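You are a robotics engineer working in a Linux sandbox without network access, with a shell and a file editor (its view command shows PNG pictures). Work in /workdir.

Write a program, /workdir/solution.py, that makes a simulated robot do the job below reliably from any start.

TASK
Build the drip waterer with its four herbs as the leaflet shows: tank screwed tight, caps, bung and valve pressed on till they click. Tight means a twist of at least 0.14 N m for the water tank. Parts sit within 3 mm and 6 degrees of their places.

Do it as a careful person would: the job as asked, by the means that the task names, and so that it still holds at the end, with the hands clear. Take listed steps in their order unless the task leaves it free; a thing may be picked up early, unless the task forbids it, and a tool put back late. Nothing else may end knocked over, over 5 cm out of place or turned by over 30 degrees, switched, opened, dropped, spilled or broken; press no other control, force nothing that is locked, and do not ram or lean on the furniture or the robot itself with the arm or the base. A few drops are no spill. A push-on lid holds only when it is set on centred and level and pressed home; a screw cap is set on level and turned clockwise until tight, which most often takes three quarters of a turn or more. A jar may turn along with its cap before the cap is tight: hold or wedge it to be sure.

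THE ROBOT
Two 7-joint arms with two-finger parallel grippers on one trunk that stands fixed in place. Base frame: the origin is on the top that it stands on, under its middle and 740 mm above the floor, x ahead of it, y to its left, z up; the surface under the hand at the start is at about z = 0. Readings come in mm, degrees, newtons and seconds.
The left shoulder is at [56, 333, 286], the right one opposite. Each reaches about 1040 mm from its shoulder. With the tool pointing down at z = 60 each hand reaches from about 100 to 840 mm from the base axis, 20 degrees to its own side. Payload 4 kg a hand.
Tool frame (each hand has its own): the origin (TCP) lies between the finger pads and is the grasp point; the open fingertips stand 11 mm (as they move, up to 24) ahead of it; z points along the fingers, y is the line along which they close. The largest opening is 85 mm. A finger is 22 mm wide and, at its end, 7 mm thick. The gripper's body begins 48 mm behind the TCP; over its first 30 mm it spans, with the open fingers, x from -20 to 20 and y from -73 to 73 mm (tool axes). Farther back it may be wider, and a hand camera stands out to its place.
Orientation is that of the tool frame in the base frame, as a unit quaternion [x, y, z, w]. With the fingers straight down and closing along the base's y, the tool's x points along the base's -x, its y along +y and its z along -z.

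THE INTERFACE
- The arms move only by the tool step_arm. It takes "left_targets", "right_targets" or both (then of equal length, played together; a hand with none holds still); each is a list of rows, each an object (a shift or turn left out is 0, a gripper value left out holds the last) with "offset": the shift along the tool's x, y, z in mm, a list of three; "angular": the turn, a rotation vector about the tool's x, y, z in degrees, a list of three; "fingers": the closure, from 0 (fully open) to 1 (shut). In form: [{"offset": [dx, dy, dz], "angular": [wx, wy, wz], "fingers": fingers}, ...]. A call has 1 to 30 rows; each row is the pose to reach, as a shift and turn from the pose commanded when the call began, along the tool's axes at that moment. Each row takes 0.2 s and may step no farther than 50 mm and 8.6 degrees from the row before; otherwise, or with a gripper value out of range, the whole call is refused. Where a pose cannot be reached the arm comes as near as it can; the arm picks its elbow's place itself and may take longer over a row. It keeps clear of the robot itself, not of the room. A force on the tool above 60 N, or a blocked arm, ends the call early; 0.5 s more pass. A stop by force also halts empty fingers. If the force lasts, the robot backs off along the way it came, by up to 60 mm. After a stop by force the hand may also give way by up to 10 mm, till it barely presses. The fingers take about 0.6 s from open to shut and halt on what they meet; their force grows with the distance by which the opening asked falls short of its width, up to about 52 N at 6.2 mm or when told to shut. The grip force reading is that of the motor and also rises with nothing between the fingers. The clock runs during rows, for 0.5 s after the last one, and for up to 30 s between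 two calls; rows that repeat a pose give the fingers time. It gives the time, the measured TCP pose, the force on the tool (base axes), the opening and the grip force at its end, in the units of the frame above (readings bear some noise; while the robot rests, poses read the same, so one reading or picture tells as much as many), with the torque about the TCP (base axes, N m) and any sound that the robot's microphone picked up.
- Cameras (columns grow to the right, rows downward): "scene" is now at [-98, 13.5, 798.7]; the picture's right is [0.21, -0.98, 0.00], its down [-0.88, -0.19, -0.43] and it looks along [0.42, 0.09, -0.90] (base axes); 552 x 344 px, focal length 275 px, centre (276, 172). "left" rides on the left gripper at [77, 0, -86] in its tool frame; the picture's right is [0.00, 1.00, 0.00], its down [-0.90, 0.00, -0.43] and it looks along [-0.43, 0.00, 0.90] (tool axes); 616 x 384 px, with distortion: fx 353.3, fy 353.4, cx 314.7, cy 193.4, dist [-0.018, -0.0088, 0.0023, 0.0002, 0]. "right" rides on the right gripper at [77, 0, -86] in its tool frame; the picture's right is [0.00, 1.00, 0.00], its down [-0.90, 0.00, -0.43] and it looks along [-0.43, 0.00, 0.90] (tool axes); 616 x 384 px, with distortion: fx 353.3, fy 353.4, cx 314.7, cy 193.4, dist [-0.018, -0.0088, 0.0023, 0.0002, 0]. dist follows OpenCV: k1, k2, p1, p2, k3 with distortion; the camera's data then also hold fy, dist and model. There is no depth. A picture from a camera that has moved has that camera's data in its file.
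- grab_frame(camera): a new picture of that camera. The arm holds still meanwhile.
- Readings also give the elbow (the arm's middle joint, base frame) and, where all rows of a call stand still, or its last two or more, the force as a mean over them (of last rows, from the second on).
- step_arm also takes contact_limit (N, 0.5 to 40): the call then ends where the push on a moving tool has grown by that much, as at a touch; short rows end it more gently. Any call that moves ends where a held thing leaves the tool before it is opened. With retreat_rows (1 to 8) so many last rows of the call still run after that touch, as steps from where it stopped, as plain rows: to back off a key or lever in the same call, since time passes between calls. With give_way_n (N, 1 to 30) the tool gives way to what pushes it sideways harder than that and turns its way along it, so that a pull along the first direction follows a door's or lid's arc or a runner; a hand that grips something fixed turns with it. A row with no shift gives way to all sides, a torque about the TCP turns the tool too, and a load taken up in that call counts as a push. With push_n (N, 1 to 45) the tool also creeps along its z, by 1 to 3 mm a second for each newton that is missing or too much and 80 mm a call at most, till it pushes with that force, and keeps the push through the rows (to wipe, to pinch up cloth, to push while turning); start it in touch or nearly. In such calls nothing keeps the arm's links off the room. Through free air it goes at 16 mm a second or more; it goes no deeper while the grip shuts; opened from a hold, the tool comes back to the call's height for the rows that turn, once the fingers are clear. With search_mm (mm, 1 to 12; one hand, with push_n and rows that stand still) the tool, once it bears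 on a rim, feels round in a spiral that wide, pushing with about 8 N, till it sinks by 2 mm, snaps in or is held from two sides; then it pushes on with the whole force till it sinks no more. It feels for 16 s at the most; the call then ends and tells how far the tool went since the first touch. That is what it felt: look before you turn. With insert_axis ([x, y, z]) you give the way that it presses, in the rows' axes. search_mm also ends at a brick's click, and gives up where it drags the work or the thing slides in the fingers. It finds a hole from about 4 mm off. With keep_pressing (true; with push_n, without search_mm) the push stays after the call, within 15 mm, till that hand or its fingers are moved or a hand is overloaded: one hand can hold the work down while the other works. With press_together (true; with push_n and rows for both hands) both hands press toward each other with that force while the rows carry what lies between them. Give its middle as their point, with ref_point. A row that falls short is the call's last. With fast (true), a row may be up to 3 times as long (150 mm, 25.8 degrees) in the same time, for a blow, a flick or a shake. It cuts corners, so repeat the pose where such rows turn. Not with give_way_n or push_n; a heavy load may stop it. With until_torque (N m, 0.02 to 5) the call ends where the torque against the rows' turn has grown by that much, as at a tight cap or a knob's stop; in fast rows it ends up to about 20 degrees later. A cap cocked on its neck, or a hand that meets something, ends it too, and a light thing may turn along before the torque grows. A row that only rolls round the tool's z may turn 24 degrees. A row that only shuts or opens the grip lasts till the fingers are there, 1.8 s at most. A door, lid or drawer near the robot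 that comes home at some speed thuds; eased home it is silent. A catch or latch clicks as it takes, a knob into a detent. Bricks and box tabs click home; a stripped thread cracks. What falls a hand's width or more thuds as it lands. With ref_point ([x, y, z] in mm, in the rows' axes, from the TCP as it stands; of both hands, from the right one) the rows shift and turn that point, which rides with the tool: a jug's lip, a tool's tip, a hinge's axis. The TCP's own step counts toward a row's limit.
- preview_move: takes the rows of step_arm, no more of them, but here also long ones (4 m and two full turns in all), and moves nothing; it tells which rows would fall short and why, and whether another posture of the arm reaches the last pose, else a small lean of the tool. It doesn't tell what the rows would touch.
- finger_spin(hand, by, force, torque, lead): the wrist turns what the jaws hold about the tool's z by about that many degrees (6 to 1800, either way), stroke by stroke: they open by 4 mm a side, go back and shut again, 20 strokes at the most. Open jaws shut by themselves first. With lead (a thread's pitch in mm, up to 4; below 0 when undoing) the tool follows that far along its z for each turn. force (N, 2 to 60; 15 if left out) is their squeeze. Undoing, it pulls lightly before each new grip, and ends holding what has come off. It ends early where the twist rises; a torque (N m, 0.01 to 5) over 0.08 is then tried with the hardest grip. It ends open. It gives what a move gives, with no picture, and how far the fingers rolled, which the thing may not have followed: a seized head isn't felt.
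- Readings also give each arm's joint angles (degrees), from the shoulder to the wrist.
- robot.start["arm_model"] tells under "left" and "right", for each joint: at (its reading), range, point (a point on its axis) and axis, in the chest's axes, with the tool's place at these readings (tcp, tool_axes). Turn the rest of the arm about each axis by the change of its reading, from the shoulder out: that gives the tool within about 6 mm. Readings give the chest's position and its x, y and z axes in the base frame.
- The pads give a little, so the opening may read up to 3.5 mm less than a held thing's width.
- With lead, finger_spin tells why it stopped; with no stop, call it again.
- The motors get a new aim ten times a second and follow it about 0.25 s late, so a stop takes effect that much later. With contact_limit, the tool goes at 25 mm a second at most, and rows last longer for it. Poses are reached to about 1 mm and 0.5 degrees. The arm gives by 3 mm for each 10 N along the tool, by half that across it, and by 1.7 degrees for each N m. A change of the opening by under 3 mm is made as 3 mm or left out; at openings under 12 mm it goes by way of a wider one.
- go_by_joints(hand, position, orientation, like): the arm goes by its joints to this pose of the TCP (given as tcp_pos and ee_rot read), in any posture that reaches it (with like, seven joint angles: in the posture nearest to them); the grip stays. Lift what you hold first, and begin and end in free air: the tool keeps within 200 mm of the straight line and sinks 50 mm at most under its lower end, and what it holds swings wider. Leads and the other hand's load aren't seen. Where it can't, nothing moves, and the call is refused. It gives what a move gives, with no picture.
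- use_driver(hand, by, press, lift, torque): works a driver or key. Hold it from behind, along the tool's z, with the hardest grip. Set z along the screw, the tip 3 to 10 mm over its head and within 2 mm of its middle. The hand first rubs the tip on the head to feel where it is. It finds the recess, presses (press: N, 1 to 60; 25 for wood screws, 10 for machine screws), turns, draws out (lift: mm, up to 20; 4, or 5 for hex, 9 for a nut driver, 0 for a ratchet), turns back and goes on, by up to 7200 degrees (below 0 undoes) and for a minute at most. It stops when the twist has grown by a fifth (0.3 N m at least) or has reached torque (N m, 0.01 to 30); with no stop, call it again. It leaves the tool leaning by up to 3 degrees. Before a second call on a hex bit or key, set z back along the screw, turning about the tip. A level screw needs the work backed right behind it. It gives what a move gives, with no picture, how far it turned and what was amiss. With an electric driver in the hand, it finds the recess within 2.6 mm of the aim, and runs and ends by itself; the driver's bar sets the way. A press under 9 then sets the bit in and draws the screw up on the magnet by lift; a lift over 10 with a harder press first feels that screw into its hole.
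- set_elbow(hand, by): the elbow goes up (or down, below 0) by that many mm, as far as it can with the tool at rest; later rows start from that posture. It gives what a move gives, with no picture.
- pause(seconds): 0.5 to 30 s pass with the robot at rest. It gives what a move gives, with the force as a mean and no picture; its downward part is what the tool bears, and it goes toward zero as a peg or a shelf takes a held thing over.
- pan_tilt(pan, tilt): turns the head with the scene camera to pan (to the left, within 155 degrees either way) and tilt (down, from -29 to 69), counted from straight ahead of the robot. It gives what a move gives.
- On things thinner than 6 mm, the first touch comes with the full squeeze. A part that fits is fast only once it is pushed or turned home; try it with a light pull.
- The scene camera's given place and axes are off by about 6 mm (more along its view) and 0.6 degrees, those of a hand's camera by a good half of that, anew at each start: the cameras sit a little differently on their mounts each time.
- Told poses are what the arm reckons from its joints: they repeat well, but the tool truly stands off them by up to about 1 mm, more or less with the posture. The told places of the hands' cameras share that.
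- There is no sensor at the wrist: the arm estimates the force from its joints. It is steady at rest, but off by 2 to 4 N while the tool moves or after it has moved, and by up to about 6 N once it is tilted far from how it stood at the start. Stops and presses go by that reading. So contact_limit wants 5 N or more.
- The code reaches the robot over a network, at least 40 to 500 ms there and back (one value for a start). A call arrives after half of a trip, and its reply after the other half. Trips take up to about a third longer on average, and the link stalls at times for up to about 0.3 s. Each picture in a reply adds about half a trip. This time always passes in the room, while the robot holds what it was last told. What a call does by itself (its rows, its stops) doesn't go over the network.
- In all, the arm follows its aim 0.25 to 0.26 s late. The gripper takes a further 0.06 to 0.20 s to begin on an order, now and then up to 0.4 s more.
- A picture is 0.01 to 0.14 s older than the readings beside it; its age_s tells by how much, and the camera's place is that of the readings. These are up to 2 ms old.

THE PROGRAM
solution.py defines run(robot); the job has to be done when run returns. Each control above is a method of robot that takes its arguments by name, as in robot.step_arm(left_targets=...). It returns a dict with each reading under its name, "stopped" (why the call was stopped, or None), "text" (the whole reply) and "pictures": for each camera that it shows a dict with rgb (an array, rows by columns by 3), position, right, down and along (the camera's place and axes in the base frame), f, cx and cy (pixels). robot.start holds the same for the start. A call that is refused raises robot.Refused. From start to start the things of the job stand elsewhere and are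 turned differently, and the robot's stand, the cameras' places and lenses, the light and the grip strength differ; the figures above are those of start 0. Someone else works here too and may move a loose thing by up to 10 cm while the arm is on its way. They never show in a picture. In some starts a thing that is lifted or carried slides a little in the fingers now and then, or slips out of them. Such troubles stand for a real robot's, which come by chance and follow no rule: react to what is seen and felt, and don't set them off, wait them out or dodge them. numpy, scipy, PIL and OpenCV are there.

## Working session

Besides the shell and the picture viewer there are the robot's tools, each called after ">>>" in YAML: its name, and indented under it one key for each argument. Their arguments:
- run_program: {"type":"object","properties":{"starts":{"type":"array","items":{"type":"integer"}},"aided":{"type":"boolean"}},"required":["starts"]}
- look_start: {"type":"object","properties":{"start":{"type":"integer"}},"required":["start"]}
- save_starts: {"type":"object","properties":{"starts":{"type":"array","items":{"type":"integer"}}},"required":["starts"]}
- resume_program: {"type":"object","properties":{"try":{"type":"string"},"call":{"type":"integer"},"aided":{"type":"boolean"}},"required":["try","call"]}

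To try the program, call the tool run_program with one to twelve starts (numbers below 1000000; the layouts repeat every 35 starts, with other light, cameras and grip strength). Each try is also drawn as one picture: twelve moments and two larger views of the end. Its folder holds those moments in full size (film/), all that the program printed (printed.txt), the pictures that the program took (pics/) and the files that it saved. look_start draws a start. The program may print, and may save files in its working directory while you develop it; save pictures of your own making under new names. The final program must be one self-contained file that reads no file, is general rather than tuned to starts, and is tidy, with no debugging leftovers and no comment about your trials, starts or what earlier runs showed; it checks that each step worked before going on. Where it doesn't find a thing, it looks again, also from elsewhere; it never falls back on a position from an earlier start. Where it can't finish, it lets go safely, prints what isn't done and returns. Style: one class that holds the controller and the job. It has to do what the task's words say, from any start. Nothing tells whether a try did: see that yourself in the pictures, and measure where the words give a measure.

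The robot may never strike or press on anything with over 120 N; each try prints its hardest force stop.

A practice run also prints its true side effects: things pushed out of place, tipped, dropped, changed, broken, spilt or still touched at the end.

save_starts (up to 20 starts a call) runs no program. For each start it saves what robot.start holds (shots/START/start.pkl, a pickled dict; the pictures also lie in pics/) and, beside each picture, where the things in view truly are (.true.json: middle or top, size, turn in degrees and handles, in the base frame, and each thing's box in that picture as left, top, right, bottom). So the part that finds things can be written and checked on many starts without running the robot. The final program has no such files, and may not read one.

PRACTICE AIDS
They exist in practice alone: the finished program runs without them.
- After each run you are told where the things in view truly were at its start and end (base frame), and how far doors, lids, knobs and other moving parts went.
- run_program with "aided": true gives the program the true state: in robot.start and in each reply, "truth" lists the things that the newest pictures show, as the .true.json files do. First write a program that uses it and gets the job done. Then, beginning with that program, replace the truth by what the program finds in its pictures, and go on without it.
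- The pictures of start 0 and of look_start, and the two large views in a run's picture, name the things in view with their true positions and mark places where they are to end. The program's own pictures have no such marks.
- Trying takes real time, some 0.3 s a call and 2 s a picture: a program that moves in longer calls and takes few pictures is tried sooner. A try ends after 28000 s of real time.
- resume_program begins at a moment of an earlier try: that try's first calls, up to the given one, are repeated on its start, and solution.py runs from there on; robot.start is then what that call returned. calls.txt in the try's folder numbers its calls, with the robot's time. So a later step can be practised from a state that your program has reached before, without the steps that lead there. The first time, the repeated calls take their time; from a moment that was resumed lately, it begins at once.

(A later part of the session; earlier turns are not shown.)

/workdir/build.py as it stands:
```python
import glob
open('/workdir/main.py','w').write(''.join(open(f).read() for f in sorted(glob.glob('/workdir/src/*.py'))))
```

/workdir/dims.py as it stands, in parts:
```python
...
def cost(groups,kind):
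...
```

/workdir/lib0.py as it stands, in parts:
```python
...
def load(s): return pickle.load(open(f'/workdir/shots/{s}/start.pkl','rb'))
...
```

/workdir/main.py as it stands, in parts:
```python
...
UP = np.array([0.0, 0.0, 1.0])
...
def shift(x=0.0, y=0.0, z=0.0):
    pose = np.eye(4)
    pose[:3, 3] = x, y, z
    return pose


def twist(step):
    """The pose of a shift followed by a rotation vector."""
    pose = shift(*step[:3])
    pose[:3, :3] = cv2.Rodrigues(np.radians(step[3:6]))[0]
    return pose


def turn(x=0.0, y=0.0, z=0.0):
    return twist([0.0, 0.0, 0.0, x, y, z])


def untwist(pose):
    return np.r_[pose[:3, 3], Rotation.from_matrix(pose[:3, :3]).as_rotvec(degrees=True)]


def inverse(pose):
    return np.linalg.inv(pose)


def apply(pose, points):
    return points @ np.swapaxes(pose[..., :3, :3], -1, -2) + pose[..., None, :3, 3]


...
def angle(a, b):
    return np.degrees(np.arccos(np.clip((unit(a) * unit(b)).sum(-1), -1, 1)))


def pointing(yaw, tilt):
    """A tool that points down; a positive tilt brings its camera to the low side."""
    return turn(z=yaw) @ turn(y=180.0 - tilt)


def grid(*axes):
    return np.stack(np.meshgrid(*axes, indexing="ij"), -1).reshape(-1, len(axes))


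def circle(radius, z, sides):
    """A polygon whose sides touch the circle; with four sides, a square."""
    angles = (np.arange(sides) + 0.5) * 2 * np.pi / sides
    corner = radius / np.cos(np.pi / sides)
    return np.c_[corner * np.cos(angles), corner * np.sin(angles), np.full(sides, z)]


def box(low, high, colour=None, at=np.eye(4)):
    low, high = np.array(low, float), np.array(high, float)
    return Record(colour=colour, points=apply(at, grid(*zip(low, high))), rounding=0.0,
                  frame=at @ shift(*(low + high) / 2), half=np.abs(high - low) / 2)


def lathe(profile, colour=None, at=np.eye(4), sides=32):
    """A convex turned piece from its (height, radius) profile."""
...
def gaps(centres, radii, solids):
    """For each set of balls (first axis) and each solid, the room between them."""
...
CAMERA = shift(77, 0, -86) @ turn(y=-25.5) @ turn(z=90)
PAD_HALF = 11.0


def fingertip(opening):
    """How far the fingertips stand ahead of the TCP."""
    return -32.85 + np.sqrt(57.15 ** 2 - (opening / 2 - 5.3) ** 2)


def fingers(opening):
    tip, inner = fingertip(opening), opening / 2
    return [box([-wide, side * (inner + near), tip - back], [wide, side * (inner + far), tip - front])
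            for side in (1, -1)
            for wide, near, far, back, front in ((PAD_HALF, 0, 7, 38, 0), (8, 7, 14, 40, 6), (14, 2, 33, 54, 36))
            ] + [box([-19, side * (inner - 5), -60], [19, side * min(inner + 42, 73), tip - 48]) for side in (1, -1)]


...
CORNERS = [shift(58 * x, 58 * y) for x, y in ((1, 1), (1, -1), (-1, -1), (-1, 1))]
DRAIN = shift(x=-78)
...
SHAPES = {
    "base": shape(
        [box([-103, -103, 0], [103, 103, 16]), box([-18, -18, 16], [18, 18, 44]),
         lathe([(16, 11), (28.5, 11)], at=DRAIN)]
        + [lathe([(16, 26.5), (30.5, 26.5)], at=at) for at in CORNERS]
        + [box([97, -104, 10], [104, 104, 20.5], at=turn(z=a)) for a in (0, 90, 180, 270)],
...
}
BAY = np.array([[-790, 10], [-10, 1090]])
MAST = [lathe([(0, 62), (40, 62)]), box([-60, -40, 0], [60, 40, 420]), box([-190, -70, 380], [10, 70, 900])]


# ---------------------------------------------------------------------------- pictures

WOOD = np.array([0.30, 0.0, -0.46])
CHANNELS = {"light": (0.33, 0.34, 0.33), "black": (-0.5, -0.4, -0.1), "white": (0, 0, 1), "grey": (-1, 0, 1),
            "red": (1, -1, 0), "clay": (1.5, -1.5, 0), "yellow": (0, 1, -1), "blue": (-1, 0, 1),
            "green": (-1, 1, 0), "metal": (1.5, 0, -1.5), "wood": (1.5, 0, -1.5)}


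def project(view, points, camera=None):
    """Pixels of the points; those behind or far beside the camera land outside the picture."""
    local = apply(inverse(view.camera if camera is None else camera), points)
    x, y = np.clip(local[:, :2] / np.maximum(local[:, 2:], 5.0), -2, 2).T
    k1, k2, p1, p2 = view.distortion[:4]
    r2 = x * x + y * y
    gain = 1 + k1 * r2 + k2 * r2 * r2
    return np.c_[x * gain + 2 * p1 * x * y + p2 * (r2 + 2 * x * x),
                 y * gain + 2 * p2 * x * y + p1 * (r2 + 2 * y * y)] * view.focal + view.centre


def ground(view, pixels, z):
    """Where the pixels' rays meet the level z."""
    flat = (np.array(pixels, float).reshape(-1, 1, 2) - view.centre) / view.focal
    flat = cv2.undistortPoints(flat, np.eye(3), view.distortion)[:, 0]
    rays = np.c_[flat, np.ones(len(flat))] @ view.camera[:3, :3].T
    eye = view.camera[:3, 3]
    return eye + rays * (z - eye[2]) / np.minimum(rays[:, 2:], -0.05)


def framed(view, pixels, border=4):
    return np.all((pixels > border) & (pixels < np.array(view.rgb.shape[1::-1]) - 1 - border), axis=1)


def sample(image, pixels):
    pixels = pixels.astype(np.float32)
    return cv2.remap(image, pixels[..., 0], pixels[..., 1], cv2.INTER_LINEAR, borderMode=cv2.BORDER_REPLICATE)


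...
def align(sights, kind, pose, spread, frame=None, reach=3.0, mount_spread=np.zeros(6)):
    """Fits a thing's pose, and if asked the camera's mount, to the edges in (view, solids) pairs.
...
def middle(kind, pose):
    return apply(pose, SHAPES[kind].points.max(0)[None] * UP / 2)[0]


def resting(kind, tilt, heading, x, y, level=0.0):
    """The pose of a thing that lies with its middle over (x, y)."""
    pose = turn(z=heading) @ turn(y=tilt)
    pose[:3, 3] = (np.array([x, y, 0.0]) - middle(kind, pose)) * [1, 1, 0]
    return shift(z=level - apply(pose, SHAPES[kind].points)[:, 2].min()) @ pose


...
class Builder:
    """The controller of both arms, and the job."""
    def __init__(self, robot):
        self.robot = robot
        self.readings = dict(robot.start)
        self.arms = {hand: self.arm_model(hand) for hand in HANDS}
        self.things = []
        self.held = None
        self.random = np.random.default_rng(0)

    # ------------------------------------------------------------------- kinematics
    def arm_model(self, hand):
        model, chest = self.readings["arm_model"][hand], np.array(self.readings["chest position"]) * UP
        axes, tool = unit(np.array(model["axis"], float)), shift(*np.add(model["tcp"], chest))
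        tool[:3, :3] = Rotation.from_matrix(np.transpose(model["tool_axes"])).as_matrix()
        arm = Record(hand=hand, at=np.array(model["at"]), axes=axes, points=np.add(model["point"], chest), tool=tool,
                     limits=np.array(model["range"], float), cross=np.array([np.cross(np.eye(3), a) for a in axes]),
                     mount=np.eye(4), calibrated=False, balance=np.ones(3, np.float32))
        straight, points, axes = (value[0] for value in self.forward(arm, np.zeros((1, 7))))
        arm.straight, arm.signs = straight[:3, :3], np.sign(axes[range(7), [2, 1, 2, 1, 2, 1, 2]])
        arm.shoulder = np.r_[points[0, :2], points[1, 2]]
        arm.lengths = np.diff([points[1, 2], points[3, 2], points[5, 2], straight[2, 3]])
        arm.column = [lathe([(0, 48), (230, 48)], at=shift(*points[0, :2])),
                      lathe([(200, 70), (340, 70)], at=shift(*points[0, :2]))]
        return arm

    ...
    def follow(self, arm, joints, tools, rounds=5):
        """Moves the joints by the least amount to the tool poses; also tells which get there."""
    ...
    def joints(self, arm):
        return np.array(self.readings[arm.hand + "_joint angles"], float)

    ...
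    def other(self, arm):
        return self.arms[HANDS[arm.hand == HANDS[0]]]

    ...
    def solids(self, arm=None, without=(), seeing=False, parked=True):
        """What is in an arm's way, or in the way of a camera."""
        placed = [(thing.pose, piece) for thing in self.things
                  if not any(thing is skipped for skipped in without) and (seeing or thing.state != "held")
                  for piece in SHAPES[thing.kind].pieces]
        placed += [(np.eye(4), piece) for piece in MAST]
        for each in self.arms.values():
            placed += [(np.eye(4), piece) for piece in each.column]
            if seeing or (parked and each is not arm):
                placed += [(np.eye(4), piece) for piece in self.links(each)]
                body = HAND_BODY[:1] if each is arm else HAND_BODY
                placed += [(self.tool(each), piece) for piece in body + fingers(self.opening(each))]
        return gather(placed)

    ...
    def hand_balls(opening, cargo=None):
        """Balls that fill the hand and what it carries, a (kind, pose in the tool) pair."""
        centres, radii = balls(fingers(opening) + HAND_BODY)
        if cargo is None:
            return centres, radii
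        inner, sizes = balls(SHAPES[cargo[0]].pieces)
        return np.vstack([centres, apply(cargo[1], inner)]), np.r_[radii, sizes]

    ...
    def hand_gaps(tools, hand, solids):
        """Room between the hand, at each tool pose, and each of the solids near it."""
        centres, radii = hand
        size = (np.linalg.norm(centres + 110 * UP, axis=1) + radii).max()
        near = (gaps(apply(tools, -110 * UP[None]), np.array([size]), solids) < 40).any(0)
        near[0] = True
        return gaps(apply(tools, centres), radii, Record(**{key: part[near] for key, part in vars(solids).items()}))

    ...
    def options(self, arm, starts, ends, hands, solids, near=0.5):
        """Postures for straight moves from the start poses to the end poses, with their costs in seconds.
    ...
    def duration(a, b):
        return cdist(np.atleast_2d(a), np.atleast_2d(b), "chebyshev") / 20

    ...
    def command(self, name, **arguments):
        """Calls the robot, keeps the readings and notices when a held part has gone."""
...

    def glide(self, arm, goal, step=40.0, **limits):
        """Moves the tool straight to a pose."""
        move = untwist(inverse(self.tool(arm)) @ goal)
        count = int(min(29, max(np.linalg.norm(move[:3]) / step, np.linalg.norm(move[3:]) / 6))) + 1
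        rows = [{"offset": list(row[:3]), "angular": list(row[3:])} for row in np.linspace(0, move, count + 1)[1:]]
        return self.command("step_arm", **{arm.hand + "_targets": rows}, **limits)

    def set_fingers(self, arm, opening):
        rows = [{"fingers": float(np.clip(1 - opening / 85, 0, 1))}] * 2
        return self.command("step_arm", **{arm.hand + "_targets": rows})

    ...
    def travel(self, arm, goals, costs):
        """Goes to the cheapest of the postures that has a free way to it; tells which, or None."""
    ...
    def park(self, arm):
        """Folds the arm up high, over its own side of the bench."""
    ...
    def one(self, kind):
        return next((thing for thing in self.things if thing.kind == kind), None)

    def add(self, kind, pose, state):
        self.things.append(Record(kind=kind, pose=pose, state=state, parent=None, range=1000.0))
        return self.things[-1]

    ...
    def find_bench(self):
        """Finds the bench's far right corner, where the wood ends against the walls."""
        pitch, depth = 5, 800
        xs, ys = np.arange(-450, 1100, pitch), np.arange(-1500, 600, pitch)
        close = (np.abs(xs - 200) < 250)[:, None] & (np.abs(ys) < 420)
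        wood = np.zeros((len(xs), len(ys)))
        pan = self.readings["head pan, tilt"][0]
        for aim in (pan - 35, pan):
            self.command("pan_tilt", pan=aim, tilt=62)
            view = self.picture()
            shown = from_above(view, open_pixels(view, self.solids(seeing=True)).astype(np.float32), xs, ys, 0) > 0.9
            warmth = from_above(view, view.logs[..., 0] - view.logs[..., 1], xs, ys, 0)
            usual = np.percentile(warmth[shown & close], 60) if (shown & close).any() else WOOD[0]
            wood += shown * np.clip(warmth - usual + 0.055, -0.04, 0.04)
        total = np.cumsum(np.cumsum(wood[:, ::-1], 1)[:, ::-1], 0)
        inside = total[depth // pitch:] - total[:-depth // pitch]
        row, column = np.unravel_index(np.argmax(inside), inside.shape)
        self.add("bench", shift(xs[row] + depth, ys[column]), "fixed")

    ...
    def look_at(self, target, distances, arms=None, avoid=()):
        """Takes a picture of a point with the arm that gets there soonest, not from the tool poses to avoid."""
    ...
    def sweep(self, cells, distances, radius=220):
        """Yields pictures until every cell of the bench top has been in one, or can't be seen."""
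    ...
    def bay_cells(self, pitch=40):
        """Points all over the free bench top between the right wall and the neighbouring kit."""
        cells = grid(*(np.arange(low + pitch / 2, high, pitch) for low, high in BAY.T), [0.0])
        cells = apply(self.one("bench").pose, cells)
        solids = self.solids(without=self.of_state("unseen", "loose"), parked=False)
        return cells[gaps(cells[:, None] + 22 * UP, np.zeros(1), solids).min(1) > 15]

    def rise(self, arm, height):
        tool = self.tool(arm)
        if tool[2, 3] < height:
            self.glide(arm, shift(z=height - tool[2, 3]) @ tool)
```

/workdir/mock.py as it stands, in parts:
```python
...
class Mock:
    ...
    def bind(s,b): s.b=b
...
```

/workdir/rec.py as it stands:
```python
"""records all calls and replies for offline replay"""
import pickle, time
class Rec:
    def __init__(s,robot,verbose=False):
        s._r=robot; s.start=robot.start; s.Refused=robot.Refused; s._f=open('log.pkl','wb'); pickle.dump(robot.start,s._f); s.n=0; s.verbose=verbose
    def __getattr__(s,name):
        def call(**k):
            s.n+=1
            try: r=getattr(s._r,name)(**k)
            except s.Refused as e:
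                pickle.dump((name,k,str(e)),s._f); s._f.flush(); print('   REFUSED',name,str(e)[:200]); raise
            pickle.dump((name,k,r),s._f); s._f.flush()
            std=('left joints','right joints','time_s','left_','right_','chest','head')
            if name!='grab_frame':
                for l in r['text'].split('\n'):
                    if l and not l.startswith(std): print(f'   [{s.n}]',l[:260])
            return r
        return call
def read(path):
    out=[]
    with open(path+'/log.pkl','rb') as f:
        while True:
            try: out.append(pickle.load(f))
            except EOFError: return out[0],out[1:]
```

View /workdir/runs/011_start2/film.png

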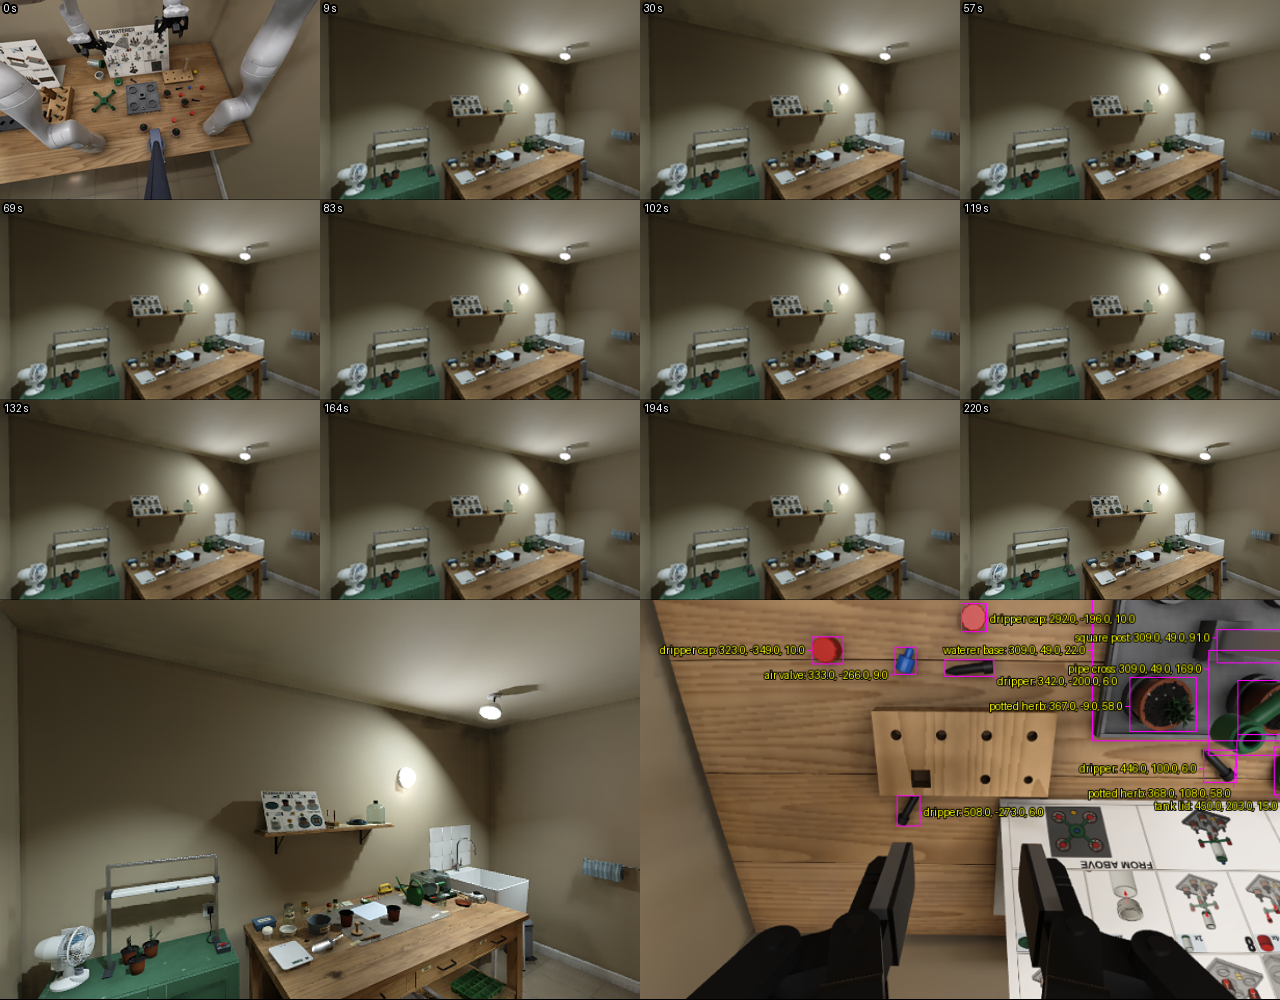

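```bash
cd /workdir; cat t5.py; python3 - <<'E'
from rec import read
import numpy as np
s,L=read('runs/012_start0')
for i,(n,k,r) in enumerate(L[40:50],41):
    if n=='go_by_joints': print(i,k['hand'],np.round(k['like']),np.round(k['position']), r if isinstance(r,str) else (r[k['hand']+'_joint angles'],r['stopped']))
print([k for k in L[0][2].keys()])
s,L=read('runs/012_start19')
for i,(n,k,r) in enumerate(L[28:38],29):
    if n=='go_by_joints': print(i,k['hand'],np.round(k['like']),np.round(k['position']), r if isinstance(r,str) else (r[k['hand']+'_joint angles'],r['stopped'],r['time_s']))
E
cat runs/012_start3/printed.txt | tail -5; head -c 1500 shots/0/pics/000_right.true.json
```

```text
from mock import *
import rec,sys,glob
np.set_printoptions(precision=0,suppress=True,linewidth=200)
for d in sys.argv[1:]:
    st,L=rec.read(d); R=dict(st); m=Mock(0); m.start=st; b=Builder(m)
    for n,(name,k,r) in enumerate(L):
        if name=='go_by_joints':
            h=k['hand']; q0=np.array(R[h+'_joint angles']); q=np.array(k['like']); arm=b.arms[h]
            T=b.forward(arm,np.linspace(q0,q,11))[0][:,:3,3]; bul=np.linalg.norm(T-np.linspace(T[0],T[-1],11),axis=1).max()
            if isinstance(r,str): print(d[-8:],n+1,h,'REFUSED',q0,q,T[0],T[-1],round(bul)); continue
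            dt=r['time_s']-R['time_s']; err=np.abs(np.array(r[h+'_joint angles'])-q).max()
            if err>3 or len(sys.argv)==2: print(d[-8:],n+1,h,q0,q,np.array(r[h+'_joint angles']),'dt',round(dt,1),'exp',round(np.abs(q-q0).max()/20+.5,1),T[-1],np.array(r[h+'_tcp_pos']),round(bul))
        if not isinstance(r,str): R.update(r)
41 left [ 29. -13.  37.  99.  -1.  88.  76.] [324. 372. 400.] ([28.5, -12.6, 37.2, 98.7, -1.2, 87.8, 76.2], None)
42 left [ -0. -13.  74.  94.  15.  90.  74.] [ 50. 640. 387.] ([0.7, -13.4, 74.8, 93.8, 15.3, 90.6, 73.8], None)
44 left [  7. -14.  56.  99.  -6.  90.  93.] [246. 514. 395.] ([7.5, -14.0, 56.4, 99.1, -5.8, 89.8, 93.1], None)
46 right [-153.  -51.    8.   72.   29.  104. -109.] [ -19. -162.  668.] ([-134.4, -30.5, 1.9, 112.2, 3.7, 103.6, -33.4], 'stopped (right hand): the arm was blocked (hand on something outside); the commanded pose is now the measured one')
['stopped', 'text', 'time_s', 'left_tcp_pos', 'left_ee_rot', 'left_wrist_force', 'left_moment', 'left_opening', 'left_grip_force', 'left_joint angles', 'left_elbow', 'right_tcp_pos', 'right_ee_rot', 'right_wrist_force', 'right_moment', 'right_opening', 'right_grip_force', 'right_joint angles', 'right_elbow', 'chest position', 'chest axes', 'head pan, tilt', 'pictures']
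29 left [ 14.  -6.  10.  94.   6.  75. -28.] [424. 335. 423.] ([13.3, -6.5, 9.5, 93.9, 5.8, 74.9, -27.6], None, 47.8)
30 left [ 42. -40. -26. 110.  -1.  99. -64.] [ 62. 235. 395.] ([39.5, -41.5, -26.0, 110.4, -1.7, 99.0, -61.5], None, 50.4)
32 left [  7.  -9. -13.  87.   2.  88. -41.] [356. 227. 465.] ([7.3, -9.3, -12.8, 87.2, 2.1, 87.9, -40.8], None, 53.7)
33 left [-26.  23.   0.  64.   6.  76. -20.] [556. 601. 395.] ([-24.9, 22.8, 1.2, 64.2, 5.2, 76.4, -19.6], None, 56.8)
35 right [-110.  -84.  -38.   73.   -6.  107.   13.] [ 315. -233.  516.] ([-97.1, -55.0, -90.3, 72.8, 27.3, 114.4, -32.4], None, 61.4)
36 right [-128.  -51.  -35.   93.   15.  106.    5.] [  79. -396.  528.] ([-122.6, -52.9, -34.8, 93.9, 16.3, 104.6, 2.4], None, 64.6)
37 right [-160.  -47.   21.  113.    3.   98.   42.] [ -16. -291.  395.] ([-154.9, -47.9, 20.1, 113.1, 4.7, 98.3, 36.9], None, 67.9)
[ 725. -910.]
14
{"time_s": 0.0, "things": [{"name": "waterer base", "centre": [243.0, 163.0, 22.0], "size": [210.0, 210.0, 44.0], "yaw": -98.0, "tilt": 0, "foot_top_z": [0.0, 44.0], "box": [580, -5, 631, 6]}, {"name": "square post", "centre": [462.0, -155.0, 79.0], "size": [20.0, 20.0, 150.0], "yaw": -90.0, "tilt": 0, "foot_top_z": [4.0, 154.0], "box": [191, 116, 258, 195]}, {"name": "pipe cross", "centre": [167.0, 487.0, 21.0], "size": [140.0, 138.0, 42.0], "yaw": 109.0, "tilt": 0, "foot_top_z": [0.0, 42.0]}, {"name": "potted herb", "centre": [117.0, -36.0, 42.0], "size": [50.0, 50.0, 83.0], "yaw": -41.0, "tilt": 0, "foot_top_z": [0.0, 83.0]}, {"name": "dripper", "centre": [312.0, -156.0, 6.0], "size": [15.0, 15.0, 52.0], "yaw": 143.0, "tilt": 86, "foot_top_z": [-5.0, 17.0]}, {"name": "potted herb", "centre": [65.0, -156.0, 42.0], "size": [50.0, 50.0, 83.0], "yaw": -113.0, "tilt": 0, "foot_top_z": [0.0, 83.0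]}, {"name": "dripper", "centre": [468.0, -231.0, 6.0], "size": [15.0, 15.0, 52.0], "yaw": 121.0, "tilt": 86, "foot_top_z": [-5.0, 17.0], "box": [150, 103, 193, 150]}, {"name": "potted herb", "centre": [324.0, -9.0, 42.0], "size": [50.0, 50.0, 83.0], "yaw": -53.0, "tilt": 0, "foot_top_z": [0.0, 83.0]}, {"name": "dripper", "centre": [219.0, -79.0, 6.0], "size": [15.0, 15.0, 52.0], "yaw": 105.0, "tilt": 86, "foot_top_z": [-5.0, 17.0]}, {"name": "potted herb", "centre": [353.0, -325.0, 42.0], "size": [50.0, 50.0, 83.0], "yaw": -171.0, "tilt": 0, "foot_top_z": [0.0, 83.0], "box": [-2, -6, 74
```

```bash
cd /workdir; python3 - <<'E'
import lib0,numpy as np
np.set_printoptions(precision=0,suppress=True,linewidth=200)
J={h:np.array([lib0.load(s)[h+'_joint angles'] for s in range(35)]) for h in('left','right')}
for h in J: print(h,J[h].min(0),J[h].max(0))
P={h:np.array([lib0.load(s)[h+'_tcp_pos'] for s in range(35)]) for h in('left','right')}
for h in P: print(h,P[h].min(0),P[h].max(0))
import json,glob
names={}
for s in range(35):
    for f in glob.glob(f'shots/{s}/pics/*.true.json'):
        for t in json.load(open(f))['things']: names.setdefault(t['name'],[]).append((t['size'],t['tilt'],t['centre'][2]))
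for n,v in names.items(): print(n,len(v),set(map(str,v)))
E
grep -n "truly\|side eff\|Side" -A12 runs/011_start2/printed.txt | head -30
```

```text
left [ -52.  -40.  -99.   24.  -25.   68. -156.] [115.  50.  77.  99.  38. 106. 158.]
right [ -83.    5.  -78.   79.  -34.   63. -150.] [ 40.  38.  76. 108.  29.  88. 150.]
left [372. -82. 243.] [544. 442. 350.]
right [  62. -806.  243.] [550. -27. 348.]
waterer base 105 {'([210.0, 210.0, 44.0], 0, 22.0)'}
square post 105 {'([20.0, 20.0, 150.0], 0, 79.0)'}
pipe cross 105 {'([140.0, 138.0, 42.0], 0, 21.0)'}
potted herb 414 {'([50.0, 50.0, 83.0], 0, 42.0)'}
dripper 393 {'([15.0, 15.0, 52.0], 86, 6.0)', '([15.0, 15.0, 52.0], 85, 6.0)'}
tank strainer 105 {'([59.0, 59.0, 31.0], 0, 16.0)'}
tank lid 105 {'([59.0, 59.0, 30.0], 0, 15.0)'}
dripper cap 336 {'([25.0, 25.0, 20.0], 0, 10.0)'}
water tank 6 {'([59.0, 59.0, 100.0], 90, 30.0)'}
drain bung 3 {'([24.0, 24.0, 25.0], 0, 13.0)'}
air valve 3 {'([18.0, 18.0, 25.0], 90, 9.0)'}
```

```bash
cd /workdir; python3 - <<'E'
import re
s=open('src/b_kit.py').read()
s=s.replace('''BAY = np.array([[-790, 10], [-10, 1090]])
MAST = [lathe([(0, 62), (40, 62)]), box([-60, -40, 0], [60, 40, 420]), box([-190, -70, 380], [10, 70, 900])]
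''','''BAY = np.array([[-790, 10], [-10, 1090]])
MAST = [lathe([(0, 54), (100, 54)]), box([-125, -36, 95], [68, 36, 135]),
        lathe([(0, 26), (660, 26)], at=shift(-20, 0, 100) @ turn(y=-7))]
HEAD_ROOM = [box([-170, -60, 130], [40, 60, 620]), box([-260, -130, 620], [30, 130, 1100])]


def step(kind, parent, seat, depth, fixing=None):
    """A step of the leaflet.  seat: the part's place on its parent; depth: how far it goes in."""
    return Record(kind=kind, parent=parent, seat=seat, depth=depth, fixing=fixing)


STEPS = ([step("bung", "base", DRAIN @ shift(z=18.5), 10, "press")]
         + [step("herb", "base", at @ shift(z=16), 14.5) for at in CORNERS]
         + [step("post", "base", shift(z=16), 28), step("cross", "post", shift(z=132), 18)]
         + [step("dripper", "cross", at @ shift(z=-6.3), 42) for at in CORNERS]
         + [step("cap", "cross", at @ shift(z=30.8), 15, "press") for at in CORNERS]
         + [step("tank", "cross", shift(z=30), 12, "screw"), step("strainer", "tank", shift(z=84), 16),
            step("lid", "strainer", shift(z=25), 6), step("valve", "lid", shift(z=20), 10, "press")])


def hold(kind, lean, floors):
    """The tool's pose on a part at which the pads cover most of its band, and that share.

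    floors: (normal, level) pairs, in the part's frame, that the fingers have to stay above.
    """
    form = SHAPES[kind]
    tip = fingertip(form.width)
    places = grid(np.arange(-24.0, 25), np.arange(form.band[0] - 25, form.band[1] + 25))
    tools = np.tile(pointing(0, lean), (len(places), 1, 1))
    tools[:, [0, 2], 3] = places
    into = inverse(tools)
    band = apply(into, grid([0], [0], np.linspace(*form.band, 15)))
    share = ((np.abs(band[..., 0]) < PAD_HALF - 0.5) & (np.abs(band[..., 2] - tip + 18) < 17.5)).mean(1)
    share *= apply(into, form.points[::4])[..., 2].min(1) > -42
    for normal, level in floors:
        share *= (apply(tools, grid([-PAD_HALF, PAD_HALF], [0], [tip])) @ normal).min(1) >= level
    best = np.argmax(share - 0.004 * np.linalg.norm(band.mean(1) - [0, 0, tip - 14], axis=1))
    return tools[best], share[best]


def spun(kind, pose, lean):
    """The poses, the same but for a turn about the part's axis, from which it can be held with this lean."""
    poses = pose @ np.array([turn(z=spin) for spin in range(0, 360, 90 if SHAPES[kind].square else 15)])
    tools = poses @ pointing(0, lean)
    return poses[(np.abs(tools[:, 2, 1]) < 0.13) & (tools[:, 2, 2] < -0.3)]


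def above_bench(pose):
    return pose[2, :3], 2.0 - pose[2, 3]
''')
open('src/b_kit.py','w').write(s)
s=open('src/d_arm.py').read()
s=s.replace('''        placed += [(np.eye(4), piece) for piece in MAST]
''','''        placed += [(np.eye(4), piece) for piece in (MAST if seeing else MAST + HEAD_ROOM)]
''')
s=s.replace('''        straight, points, axes = (value[0]''','''        arm.limits[1, 0] = -55
        straight, points, axes = (value[0]''')
s=s.replace('''    def glide(self, arm, goal, step=40.0, **limits):
        """Moves the tool straight to a pose."""
        move = untwist(inverse(self.tool(arm)) @ goal)
        count = int(min(29, max(np.linalg.norm(move[:3]) / step, np.linalg.norm(move[3:]) / 6))) + 1
        rows = [{"offset": list(row[:3]), "angular": list(row[3:])} for row in np.linspace(0, move, count + 1)[1:]]
        return self.command("step_arm", **{arm.hand + "_targets": rows}, **limits)
''','''    def glide(self, arm, *goals, pace=30.0, opening=None, **limits):
        """Moves the tool straight to each pose in turn, by up to pace mm a row."""
        moves = [np.zeros(6)]
        for goal in goals:
            move = untwist(inverse(self.tool(arm)) @ goal)
            way = move - moves[-1]
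            count = int(max(np.linalg.norm(way[:3]) / pace, np.linalg.norm(way[3:]) / 6)) + 1
            moves += list(np.linspace(moves[-1], move, count + 1)[1:])
        grip = {} if opening is None else {"fingers": float(np.clip(1 - opening / 85, 0, 1))}
        rows = [{"offset": list(move[:3]), "angular": list(move[3:]), **grip} for move in moves[1:]]
        return self.command("step_arm", **{arm.hand + "_targets": rows}, **limits)
''')
open('src/d_arm.py','w').write(s)
E
cat > src/g_handle.py <<'E'

    # --------------------------------------------------------------------- handling

    def update(self, thing, pose):
        """Gives a thing a new pose; what sits on it goes along."""
        for child in self.things:
            if child.parent is thing:
                self.update(child, pose @ inverse(thing.pose) @ child.pose)
        thing.pose = pose

    def fit(self, view, thing, spread, frame=None, reach=3.0):
        solids = self.solids(view.arm, [thing], seeing=True)
        return align([(view, solids)], thing.kind, thing.pose, spread, frame, reach)

    def calibrate(self, arm):
        """Measures how the arm's camera sits on its mount, from pictures of the base from all round."""
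        base, sights, tools = self.one("base"), [], []
        for _ in range(4):
            view = self.look_at(middle("base", base.pose), (290, 360), [arm], tools)
            if view:
                sights.append((view, self.solids(arm, [base], seeing=True)))
                tools.append(self.tool(arm))
        if sights:
            loose = 4.0 if len(sights) > 2 or not self.other(arm).calibrated else 0.5
            fit = align(sights, "base", base.pose, [loose, loose, 0, 0, 0, loose / 2], reach=7,
                        mount_spread=[2.5, 2.5, 2.5, 0.4, 0.4, 0.4])
            if fit.support > 0.4:
                arm.mount = arm.mount @ fit.mount
                self.update(base, fit.pose)
        arm.calibrated = True

    def descents(self, arm, kind, ends, rise, solids):
        """Postures for coming down to any of the tool poses round a part, with the opening to use."""
        width, found = SHAPES[kind].width, None
        for opening, extra in ((width + 15, 0), (width + 7, 6)):
            hands = self.hand_balls(opening), self.hand_balls(width)
            more = self.options(arm, shift(z=rise) @ ends, ends, hands, solids)
            if more:
                more.cost, more.opening = more.cost + extra, np.full(len(more.cost), opening)
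                found = join([found, more])
            if found and found.cost.min() < 6:
                break
        return found

    def plan(self, arm, kind, pose, goal, solids, seated):
        """Ways for an arm to pick a part up such that it can then set it down at the goal."""
        form, ways = SHAPES[kind], []
        change = angle(pose[:3, 2], goal[:3, 2])
        for lean in range(-165, 180, 15):
            froms, tos = spun(kind, pose, lean), spun(kind, goal, lean)
            if not len(froms) or not len(tos):
                continue
            tilts = [angle((poses[0] @ pointing(0, lean))[:3, 2], -UP) for poses in (froms, tos)]
            if max(tilts) > change / 2 + (21 if change > 45 else 32) or (seated and kind == "tank" and lean):
                continue
            grip, share = hold(kind, lean, [above_bench(froms[0]), (UP, form.reach) if seated else above_bench(tos[0])])
            picks = share > 0.3 and self.descents(arm, kind, froms @ grip, HOVER, solids)
            places = picks and self.descents(arm, kind, tos @ grip, 45, solids)
            if places:
                onward = (self.duration(picks.joints, places.joints) + places.cost).min(1)
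                picks.cost += onward + max(tilts) / 3 + 25 * (1 - share)
                picks.spins = inverse(pose) @ froms[picks.index]
                picks.grips = np.tile(grip, (len(onward), 1, 1))
                ways.append(picks)
        return join(ways)

    def clear_way(self, arm):
        if self.working not in (None, arm):
            self.park(self.working)
        self.working = arm

    def pick(self, arm, thing, goal, seated):
        """Looks at a part from close by and lifts it; tells whether it is then in the hand."""
        form = SHAPES[thing.kind]
        self.clear_way(arm)
        if not arm.calibrated:
            self.calibrate(arm)
        ways = self.plan(arm, thing.kind, thing.pose, goal, self.solids(arm, [thing]), seated)
        best = self.travel(arm, ways.joints, ways.cost + self.duration(self.joints(arm), ways.joints)[0]) if ways else None
        if best is None:
            raise RuntimeError(f"no way to the {thing.kind}")
        if self.opening(arm) < form.width + 25:
            self.set_fingers(arm, 85)
        hover, view = self.tool(arm), self.picture(arm)
        if not self.confirm(view, thing):
            return False
        end = thing.pose @ ways.spins[best] @ ways.grips[best]
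        off = untwist(inverse(hover) @ shift(z=HOVER) @ end)
        room = self.hand_gaps(end[None], self.hand_balls(ways.opening[best]), self.solids(arm, [thing]))
        if np.linalg.norm(off[:3]) > 20 or np.linalg.norm(off[3:]) > 12 or room.min() < -0.5:
            return False
        self.glide(arm, shift(z=HOVER - 10) @ end, shift(z=HOVER - 20) @ end, opening=ways.opening[best])
        if not self.glide(arm, end, pace=15, contact_limit=8)["stopped"] or self.tool(arm)[2, 3] < end[2, 3] + 1.5:
            self.set_fingers(arm, form.width - form.squeeze)
            if abs(self.opening(arm) - form.width + 0.5) < 2.2:
                rest = untwist(inverse(self.tool(arm)) @ end) * [1, 0, 1, 0, 1, 0]
                self.held = Record(arm=arm, thing=thing, grip=twist(rest) @ inverse(ways.grips[best]))
                thing.state = "held"
            else:
                self.set_fingers(arm, form.width + 15)
        self.glide(arm, shift(z=HOVER) @ end, pace=15)
        return bool(self.held)

    def carry(self, goal, rise):
        """Brings the held part to rise above the goal; tells its turn there and how far to open."""
        arm, thing, grip = self.held.arm, self.held.thing, self.held.grip
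        poses = spun(thing.kind, goal, np.degrees(np.arctan2(grip[2, 0], -grip[2, 2])))
        ways = self.descents(arm, thing.kind, poses @ inverse(grip), rise, self.solids(arm))
        best = self.travel(arm, ways.joints, ways.cost + self.duration(self.joints(arm), ways.joints)[0]) if ways else None
        if best is None:
            raise RuntimeError(f"no way for the {thing.kind} to its place")
        return inverse(goal) @ poses[ways.index[best]], ways.opening[best]

    def measure_held(self, view):
        """Finds how the part now lies in the fingers."""
        tool, thing = self.tool(self.held.arm), self.held.thing
        frame = tool @ shift(z=fingertip(SHAPES[thing.kind].width) - 12)
        fit = self.fit(view, thing, [1.0, 0.7, 1.5, 0.3, 2.0, 0.3], frame, reach=4)
        if fit.support > 0.35:
            self.held.grip, thing.pose = inverse(tool) @ fit.pose, fit.pose
        return fit

    def let_go(self, opening, state, rise):
        arm, thing = self.held.arm, self.held.thing
        self.held, thing.state = None, state
        self.set_fingers(arm, opening)
        self.glide(arm, shift(z=rise) @ self.tool(arm), pace=12)

    def put_down(self, goal):
        """Sets the held part on the bench."""
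        arm = self.held.arm
        spin, opening = self.carry(goal, 45)
        self.measure_held(self.picture(arm))
        end = goal @ spin @ inverse(self.held.grip)
        self.glide(arm, shift(z=10) @ end, shift(z=-1) @ end, pace=10, contact_limit=5)
        self.held.thing.pose = goal
        self.let_go(opening, "loose", HOVER)
E
python3 - <<'E'
s=open('/workdir/src/a_geom.py').read()
s=s.replace('''def circle(radius''','''def join(records):
    """One record of arrays from several; None if there are none."""
    records = [vars(record) for record in records if record]
    return Record(**{key: np.concatenate([r[key] for r in records]) for key in records[0]}) if records else None


def circle(radius''',1)
s=s.replace("PAD_HALF = 11.0\n","PAD_HALF = 11.0\nHOVER = 95.0\n")
open('/workdir/src/a_geom.py','w').write(s)
s=open('/workdir/src/d_arm.py').read()
s=s.replace("        self.held = None\n        self.random","        self.held = None\n        self.working = None\n        self.random")
open('/workdir/src/d_arm.py','w').write(s)
E
cat > aided.py <<'E'
"""dev: truth-fed stand-in for the survey"""
from main import *
from rec import Rec
import pickle
np.set_printoptions(precision=1,suppress=True,linewidth=200)
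NAMES={'waterer base':'base','square post':'post','pipe cross':'cross','potted herb':'herb','dripper':'dripper','tank strainer':'strainer','tank lid':'lid','dripper cap':'cap','water tank':'tank','drain bung':'bung','air valve':'valve'}
def truth_list(r):
    T=r.get('truth') or []
    return T['things'] if isinstance(T,dict) else T
def tpose(t):
    k=NAMES[t['name']]; yaw=t['yaw']+(90 if k=='base' else -90 if t['tilt']>45 else 0)
    return k,resting(k,t['tilt'],yaw,*t['centre'][:2],level=4 if k=='post' else 0)
class Aided(Builder):
    def absorb(s):
        for t in truth_list(s.truth):
            if t['name'] not in NAMES or t['foot_top_z'][0]>8: continue
            k,p=tpose(t); c=middle(k,p)
            same=[x for x in s.things if x.kind==k and (SHAPES[k].count<=1 or np.linalg.norm((middle(k,x.pose)-c)[:2])<20)]
            if not same and len([x for x in s.things if x.kind==k])<max(SHAPES[k].count,1): s.add(k,p,'fixed' if k=='base' else 'loose')
    def picture(s,arm=None):
        rr=s.robot; box={}
        class P:
            def grab_frame(_,camera): box['r']=rr.grab_frame(camera=camera); return box['r']
        s.robot=P(); v=Builder.picture(s,arm); s.robot=rr; s.truth=box['r']; v.n=rr.n; return v
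    def setup(s):
        s.truth=s.robot.start; s.absorb(); post=s.one('post').pose[:3,3]*[1,1,0]
        s.add('bench',shift(*post+[272,-282,0]),'fixed'); s.add('rack',shift(*post+[-26.5,47,0]),'fixed'); s.add('leaflet',shift(*post+[45,330,0]),'fixed')
        s.command('pan_tilt',pan=150,tilt=0); s.picture(); s.absorb()
        for a in s.arms.values(): s.rise(a,380)
        for v in s.sweep(s.bay_cells(),(500,600)):
            s.absorb()
            if len(s.things)>=23: break
        s.park(s.arms['left']); s.working=s.arms['right']
    def true(s,kind,near):
        T=[t for t in truth_list(s.truth) if NAMES.get(t['name'])==kind]
        return min(T,key=lambda t:np.linalg.norm(np.array(t['centre'])-near)) if T else None
    def say(s,tag,thing):
        c=middle(thing.kind,thing.pose); t=s.true(thing.kind,c)
        print(tag,thing.kind,'est',c,'tilt %.1f'%angle(thing.pose[:3,2],UP),'true',t and (t['centre'],t['yaw'],t['tilt']))
    def confirm(s,view,thing):
        t=s.true(thing.kind,middle(thing.kind,thing.pose))
        if t and np.linalg.norm(middle(thing.kind,thing.pose)[:2]-t['centre'][:2])>8: thing.pose=tpose(t)[1]; print('MOVED'); return False
        round_=not SHAPES[thing.kind].square and thing.pose[2,2]>0.9
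        f=s.fit(view,thing,[3,3,0,0,0,0 if round_ else 4],reach=4); 
        if f.support>0.35: thing.pose=f.pose
        s.say(f'[{view.n}] pre sup %.2f n %d'%(f.support,f.count),thing); return True
    def rep(s,arm):
        r=s.readings; h=arm.hand; print('    t',r['time_s'],r[h+'_tcp_pos'],'F',r[h+'_wrist_force'],'M',r[h+'_moment'],'o',r[h+'_opening'],r[h+'_grip_force'],r['stopped'] or '')
E
cat > exp2.py <<'E'
from aided import *
class X(Aided):
    def choose(s,kind,goal,seated):
        best=[]
        for th in s.things:
            if th.kind==kind and th.state=='loose':
                for a in s.arms.values():
                    w=s.plan(a,kind,th.pose,goal,s.solids(a,[th],parked=False),seated)
                    if w: best.append((w.cost.min()+10*(a is not s.working),len(best),a,th))
        return min(best)[2:] if best else (None,None)
    def install(s,st):
        parent=s.one(st.parent); goal=parent.pose@st.seat
        if st.kind=='tank':
            cells=s.bay_cells(); room=gaps(cells[:,None]+22*UP,np.zeros(1),s.solids(parked=False,without=[s.one('bench')])).min(1)
            spot=cells[np.argmax(np.minimum(room,90)-np.linalg.norm(cells-goal[:3,3],axis=1)/10)]; g=shift(*spot)
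            a,th=s.choose('tank',g,False); print('spot',spot,a and a.hand)
            while not s.pick(a,th,g,False): print('again')
            s.put_down(g)
        for k in range(3):
            a,th=s.choose(st.kind,goal,True)
            if a is None: print('NO PLAN',st.kind); return
            if s.pick(a,th,goal,True): break
            print('pick failed'); s.rep(a)
        else: return
        goal=parent.pose@st.seat
        short=max(0,st.depth-SHAPES[st.kind].reach) if st.kind=='dripper' else 0
        spin,opening=s.carry(shift(z=short)@goal,st.depth-short+15)
        v=s.picture(a); f=s.measure_held(v); s.say(f'[{v.n}] held sup %.2f n %d ch %s'%(f.support,f.count,f.change),th)
        f=s.fit(v,parent,[1.5,1.5,0.5,0,0,0.5 if SHAPES[parent.kind].square or parent.kind=='base' else 0]); 
        if f.support>0.35: s.update(parent,f.pose)
        s.say('    parent sup %.2f n %d ch %s'%(f.support,f.count,f.change),parent)
        goal=parent.pose@st.seat; end=goal@spin@inverse(s.held.grip)
        s.glide(a,shift(z=st.depth+4)@end,pace=10); s.glide(a,shift(z=short-1.5)@end,pace=6,contact_limit=6)
        print('    left',(th.pose-goal)[:3,3]); s.rep(a)
        if st.fixing=='press':
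            for F in (20,42):
                s.command('step_arm',**{a.hand+'_targets':[{}]*8},push_n=F,insert_axis=list(-s.tool(a)[2,:3])); print('    left',(th.pose-goal)[:3,3]); s.rep(a)
                if 'click' in s.readings['text']: break
        if st.fixing=='screw':
            s.picture(a); s.say('    set',th); s.held=None
            s.command('finger_spin',hand=a.hand,by=720,force=20,torque=0.22,lead=3); s.rep(a); s.held=Record(arm=a,thing=th)
        s.let_go(opening,'seated',max(60,st.depth+25)); th.pose=goal@spin; th.parent=parent
        v=s.picture(a); f=s.fit(v,th,[1.5,1.5,1.5,1,1,0.5*SHAPES[th.kind].square]); s.say(f'[{v.n}] done sup %.2f n %d ch %s'%(f.support,f.count,f.change),th)
        if th.kind in('post','cross','tank','strainer','lid') and f.support>0.35:
            th.pose=s.fit(v,th,[1.5,1.5,0.5,0,0,0.5*SHAPES[th.kind].square]).pose
def run(robot):
    b=X(Rec(robot)); b.setup(); print('things',len(b.things))
    for n,st in enumerate(STEPS):
        print('==',n,st.kind,'call',b.robot.n)
        try: b.install(st)
        except RuntimeError as e: print('ERR',e)
        pickle.dump((b.things,{h:(a.mount,a.calibrated) for h,a in b.arms.items()},b.working.hand,b.robot.n),open(f'state{n}.pkl','wb'))
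E
python3 build.py; cat > solution.py <<'E'
import sys; sys.path.insert(0,'/workdir')
from exp2 import run
E
cat > t7.py <<'E'
from aided import *
from mock import *
import json,time
s=2; m=Mock(s); b=Aided(m); m.bind(b)
b.truth={'truth':json.load(open(f'shots/{s}/pics/000_scene.true.json'))}; b.absorb()
post=b.one('post').pose[:3,3]*[1,1,0]
b.add('bench',shift(*post+[272,-282,0]),'fixed'); b.add('rack',shift(*post+[-26.5,47,0]),'fixed'); b.add('leaflet',shift(*post+[45,330,0]),'fixed')
P={'base':b.one('base').pose}
for st in STEPS:
    goal=P[st.parent]@st.seat; P[st.kind]=goal
    th=next((t for t in b.things if t.kind==st.kind and t.state=='loose'),None)
    if not th: continue
    for a in b.arms.values():
        t=time.time(); w=b.plan(a,st.kind,th.pose,goal,b.solids(a,[th],parked=False),True)
        if w: k=w.cost.argmin(); print(st.kind,a.hand,len(w.cost),'%.1f'%w.cost[k],untwist(w.grips[k]),w.opening[k],'%.2fs'%(time.time()-t))
        else: print(st.kind,a.hand,None,'%.2fs'%(time.time()-t))
    th.pose=goal; th.state='seated'
E
OMP_NUM_THREADS=1 python3 t7.py
```

```text
herb right None 0.11s
herb left 107 14.7 [ -2.    0.   48.5   0.  165.    0. ] 65 0.20s
herb right 249 13.2 [ -2.    0.   48.5   0.  165.    0. ] 65 0.25s
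herb left 150 14.2 [ -2.    0.   48.5   0.  165.    0. ] 65 0.24s
herb right 1174 8.4 [  0.    0.   49.5   0.  180.    0. ] 65 0.39s
herb left 1430 7.9 [  0.    0.   49.5   0.  180.    0. ] 65 0.40s
herb right 496 15.1 [ -2.    0.   48.5   0.  165.    0. ] 65 0.33s
herb left 1036 9.9 [  0.    0.   49.5   0.  180.    0. ] 65 0.35s
post right 317 10.3 [  0.   0. 141.   0. 180.   0.] 35 0.12s
post left 149 15.3 [   1.    0.  139.   -0. -165.   -0.] 35 0.10s
cross right 164 18.2 [  0.   0.  37.   0. 180.   0.] 53.4 0.18s
cross left 428 21.3 [  0.   0.  37.   0. 180.   0.] 53.4 0.17s
dripper right None 0.08s
dripper left None 0.09s
dripper right None 0.15s
dripper left None 0.14s
dripper right None 0.13s
dripper left None 0.12s
dripper right None 0.12s
dripper left None 0.09s
cap right 1441 26.7 [  4.   0.  28.   0. 165.   0.] 40 0.54s
cap left 538 23.5 [  4.   0.  28.   0. 165.   0.] 40 0.41s
cap right 294 31.4 [ -3.   0.  29.   0. 150.   0.] 40 0.28s
cap left 370 24.1 [  4.   0.  28.   0. 165.   0.] 40 0.43s
cap right 1501 23.5 [  0.   0.  26.   0. 180.   0.] 40 0.65s
cap left 1239 19.1 [  0.   0.  26.   0. 180.   0.] 40 0.55s
strainer right None 0.09s
strainer left 599 14.1 [  0.   0.  37.   0. 180.   0.] 74 0.25s
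lid right 1127 14.3 [  0.   0.  44.   0. 180.   0.] 36.4 0.30s
lid left 1733 14.1 [  0.   0.  44.   0. 180.   0.] 36.4 0.33s
```

```bash
cd /workdir; cat > t8.py <<'E'
from aided import *
for kind,tilt in(('dripper',86),('valve',90),('tank',90)):
  p=resting(kind,tilt,0,0,0); print(kind,p[2,3])
  for lean in (30,45,60,-45):
    f=spun(kind,p,lean)
    for reach in (SHAPES[kind].reach,SHAPES[kind].reach-4):
        g,sh=hold(kind,lean,[above_bench(f[0]),(UP,reach)]); print('  ',lean,len(f),reach,g[:3,3],round(sh,2),'tcp z',(f[0]@g)[2,3].round(1),'corners',apply(g,grid([-11,11],[0],[fingertip(SHAPES[kind].width)]))[:,[0,2]].ravel())
E
python3 t8.py
```

```text
dripper 4.352445669643457
   30 1 28 [-17.   0.  60.] 0.87 tcp z 25.5 corners [  4.7  44.5 -14.4  33.5]
   30 1 24 [-17.   0.  60.] 0.87 tcp z 25.5 corners [  4.7  44.5 -14.4  33.5]
   45 1 28 [-20.   0.  56.] 0.8 tcp z 28.2 corners [  4.9  46.6 -10.6  31.1]
   45 1 24 [-20.   0.  56.] 0.8 tcp z 28.2 corners [  4.9  46.6 -10.6  31.1]
   60 1 28 [-21.   0.  53.] 1.0 tcp z 29.0 corners [ 5.5 50.4 -5.5 31.3]
   60 1 24 [-21.   0.  53.] 1.0 tcp z 29.0 corners [ 5.5 50.4 -5.5 31.3]
   -45 1 28 [20.  0. 56.] 0.8 tcp z 28.2 corners [10.6 31.1 -4.9 46.6]
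   -45 1 24 [20.  0. 56.] 0.8 tcp z 28.2 corners [10.6 31.1 -4.9 46.6]
valve 9.0
   30 1 8 [-15.   0.  35.] 0.6 tcp z 24.0 corners [  6.6  19.6 -12.4   8.6]
   30 1 4 [-15.   0.  31.] 0.8 tcp z 24.0 corners [  6.6  15.6 -12.4   4.6]
   45 1 8 [-18.   0.  33.] 0.47 tcp z 27.0 corners [ 6.9 23.7 -8.7  8.1]
   45 1 4 [-18.   0.  29.] 0.73 tcp z 27.0 corners [ 6.9 19.7 -8.7  4.1]
   60 1 8 [-20.   0.  30.] 0.53 tcp z 29.0 corners [ 6.4 27.4 -4.6  8.4]
   60 1 4 [-20.   0.  26.] 0.73 tcp z 29.0 corners [ 6.4 23.4 -4.6  4.4]
   -45 1 8 [18.  0. 33.] 0.47 tcp z 27.0 corners [ 8.7  8.1 -6.9 23.7]
   -45 1 4 [18.  0. 29.] 0.73 tcp z 27.0 corners [ 8.7  4.1 -6.9 19.7]
tank 29.5
   30 1 40 [-1.  0. 77.] 0.73 tcp z 30.5 corners [18.  66.1 -1.1 55.1]
   30 1 36 [-1.  0. 77.] 0.73 tcp z 30.5 corners [18.  66.1 -1.1 55.1]
   45 1 40 [-4.  0. 75.] 0.53 tcp z 33.5 corners [17.2 69.4  1.6 53.8]
   45 1 36 [-4.  0. 75.] 0.53 tcp z 33.5 corners [17.2 69.4  1.6 53.8]
   60 1 40 [-4.  0. 75.] 0.47 tcp z 33.5 corners [17.9 75.1  6.9 56. ]
   60 1 36 [-4.  0. 75.] 0.47 tcp z 33.5 corners [17.9 75.1  6.9 56. ]
   -45 1 40 [ 4.  0. 75.] 0.53 tcp z 33.5 corners [ -1.6  53.8 -17.2  69.4]
   -45 1 36 [ 4.  0. 75.] 0.53 tcp z 33.5 corners [ -1.6  53.8 -17.2  69.4]
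```

```bash
cd /workdir; python3 - <<'E'
s=open('src/b_kit.py').read()
s=s.replace('''def step(kind, parent, seat, depth, fixing=None):
    """A step of the leaflet.  seat: the part's place on its parent; depth: how far it goes in."""
    return Record(kind=kind, parent=parent, seat=seat, depth=depth, fixing=fixing)''','''def step(kind, parent, seat, depth, fixing=None, drop=0.0):
    """A step of the leaflet.  seat: the part's place on its parent; depth: how far it goes in;
    drop: how much of that it slides by itself, as the fingers can't follow."""
    return Record(kind=kind, parent=parent, seat=seat, depth=depth, fixing=fixing, drop=drop)''')
s=s.replace("at @ shift(z=-6.3), 42)","at @ shift(z=-6.3), 42, drop=12)")
open('src/b_kit.py','w').write(s)
s=open('exp2.py').read()
s=s.replace("parent=s.one(st.parent); goal=parent.pose@st.seat\n","parent=s.one(st.parent); goal=shift(z=st.drop)@parent.pose@st.seat\n")
s=s.replace("short=max(0,st.depth-SHAPES[st.kind].reach) if st.kind=='dripper' else 0","short=st.drop")
open('exp2.py','w').write(s)
s=open('t7.py').read()
s=s.replace("th.pose,goal,","th.pose,shift(z=st.drop)@goal,")
open('t7.py','w').write(s)
E
python3 build.py; OMP_NUM_THREADS=1 python3 t7.py | grep dripper
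```

```text
dripper right None 0.09s
dripper left None 0.08s
dripper right 88 36.4 [  20.    0.   56.   -0. -135.   -0.] 29.6 0.24s
dripper left 60 35.7 [-21.   0.  53.   0. 120.   0.] 29.6 0.23s
dripper right 40 39.5 [  21.    0.   53.   -0. -120.   -0.] 29.6 0.16s
dripper left 64 38.2 [  21.    0.   53.   -0. -120.   -0.] 29.6 0.16s
dripper right 32 38.6 [  21.    0.   53.   -0. -120.   -0.] 29.6 0.14s
dripper left None 0.08s
```

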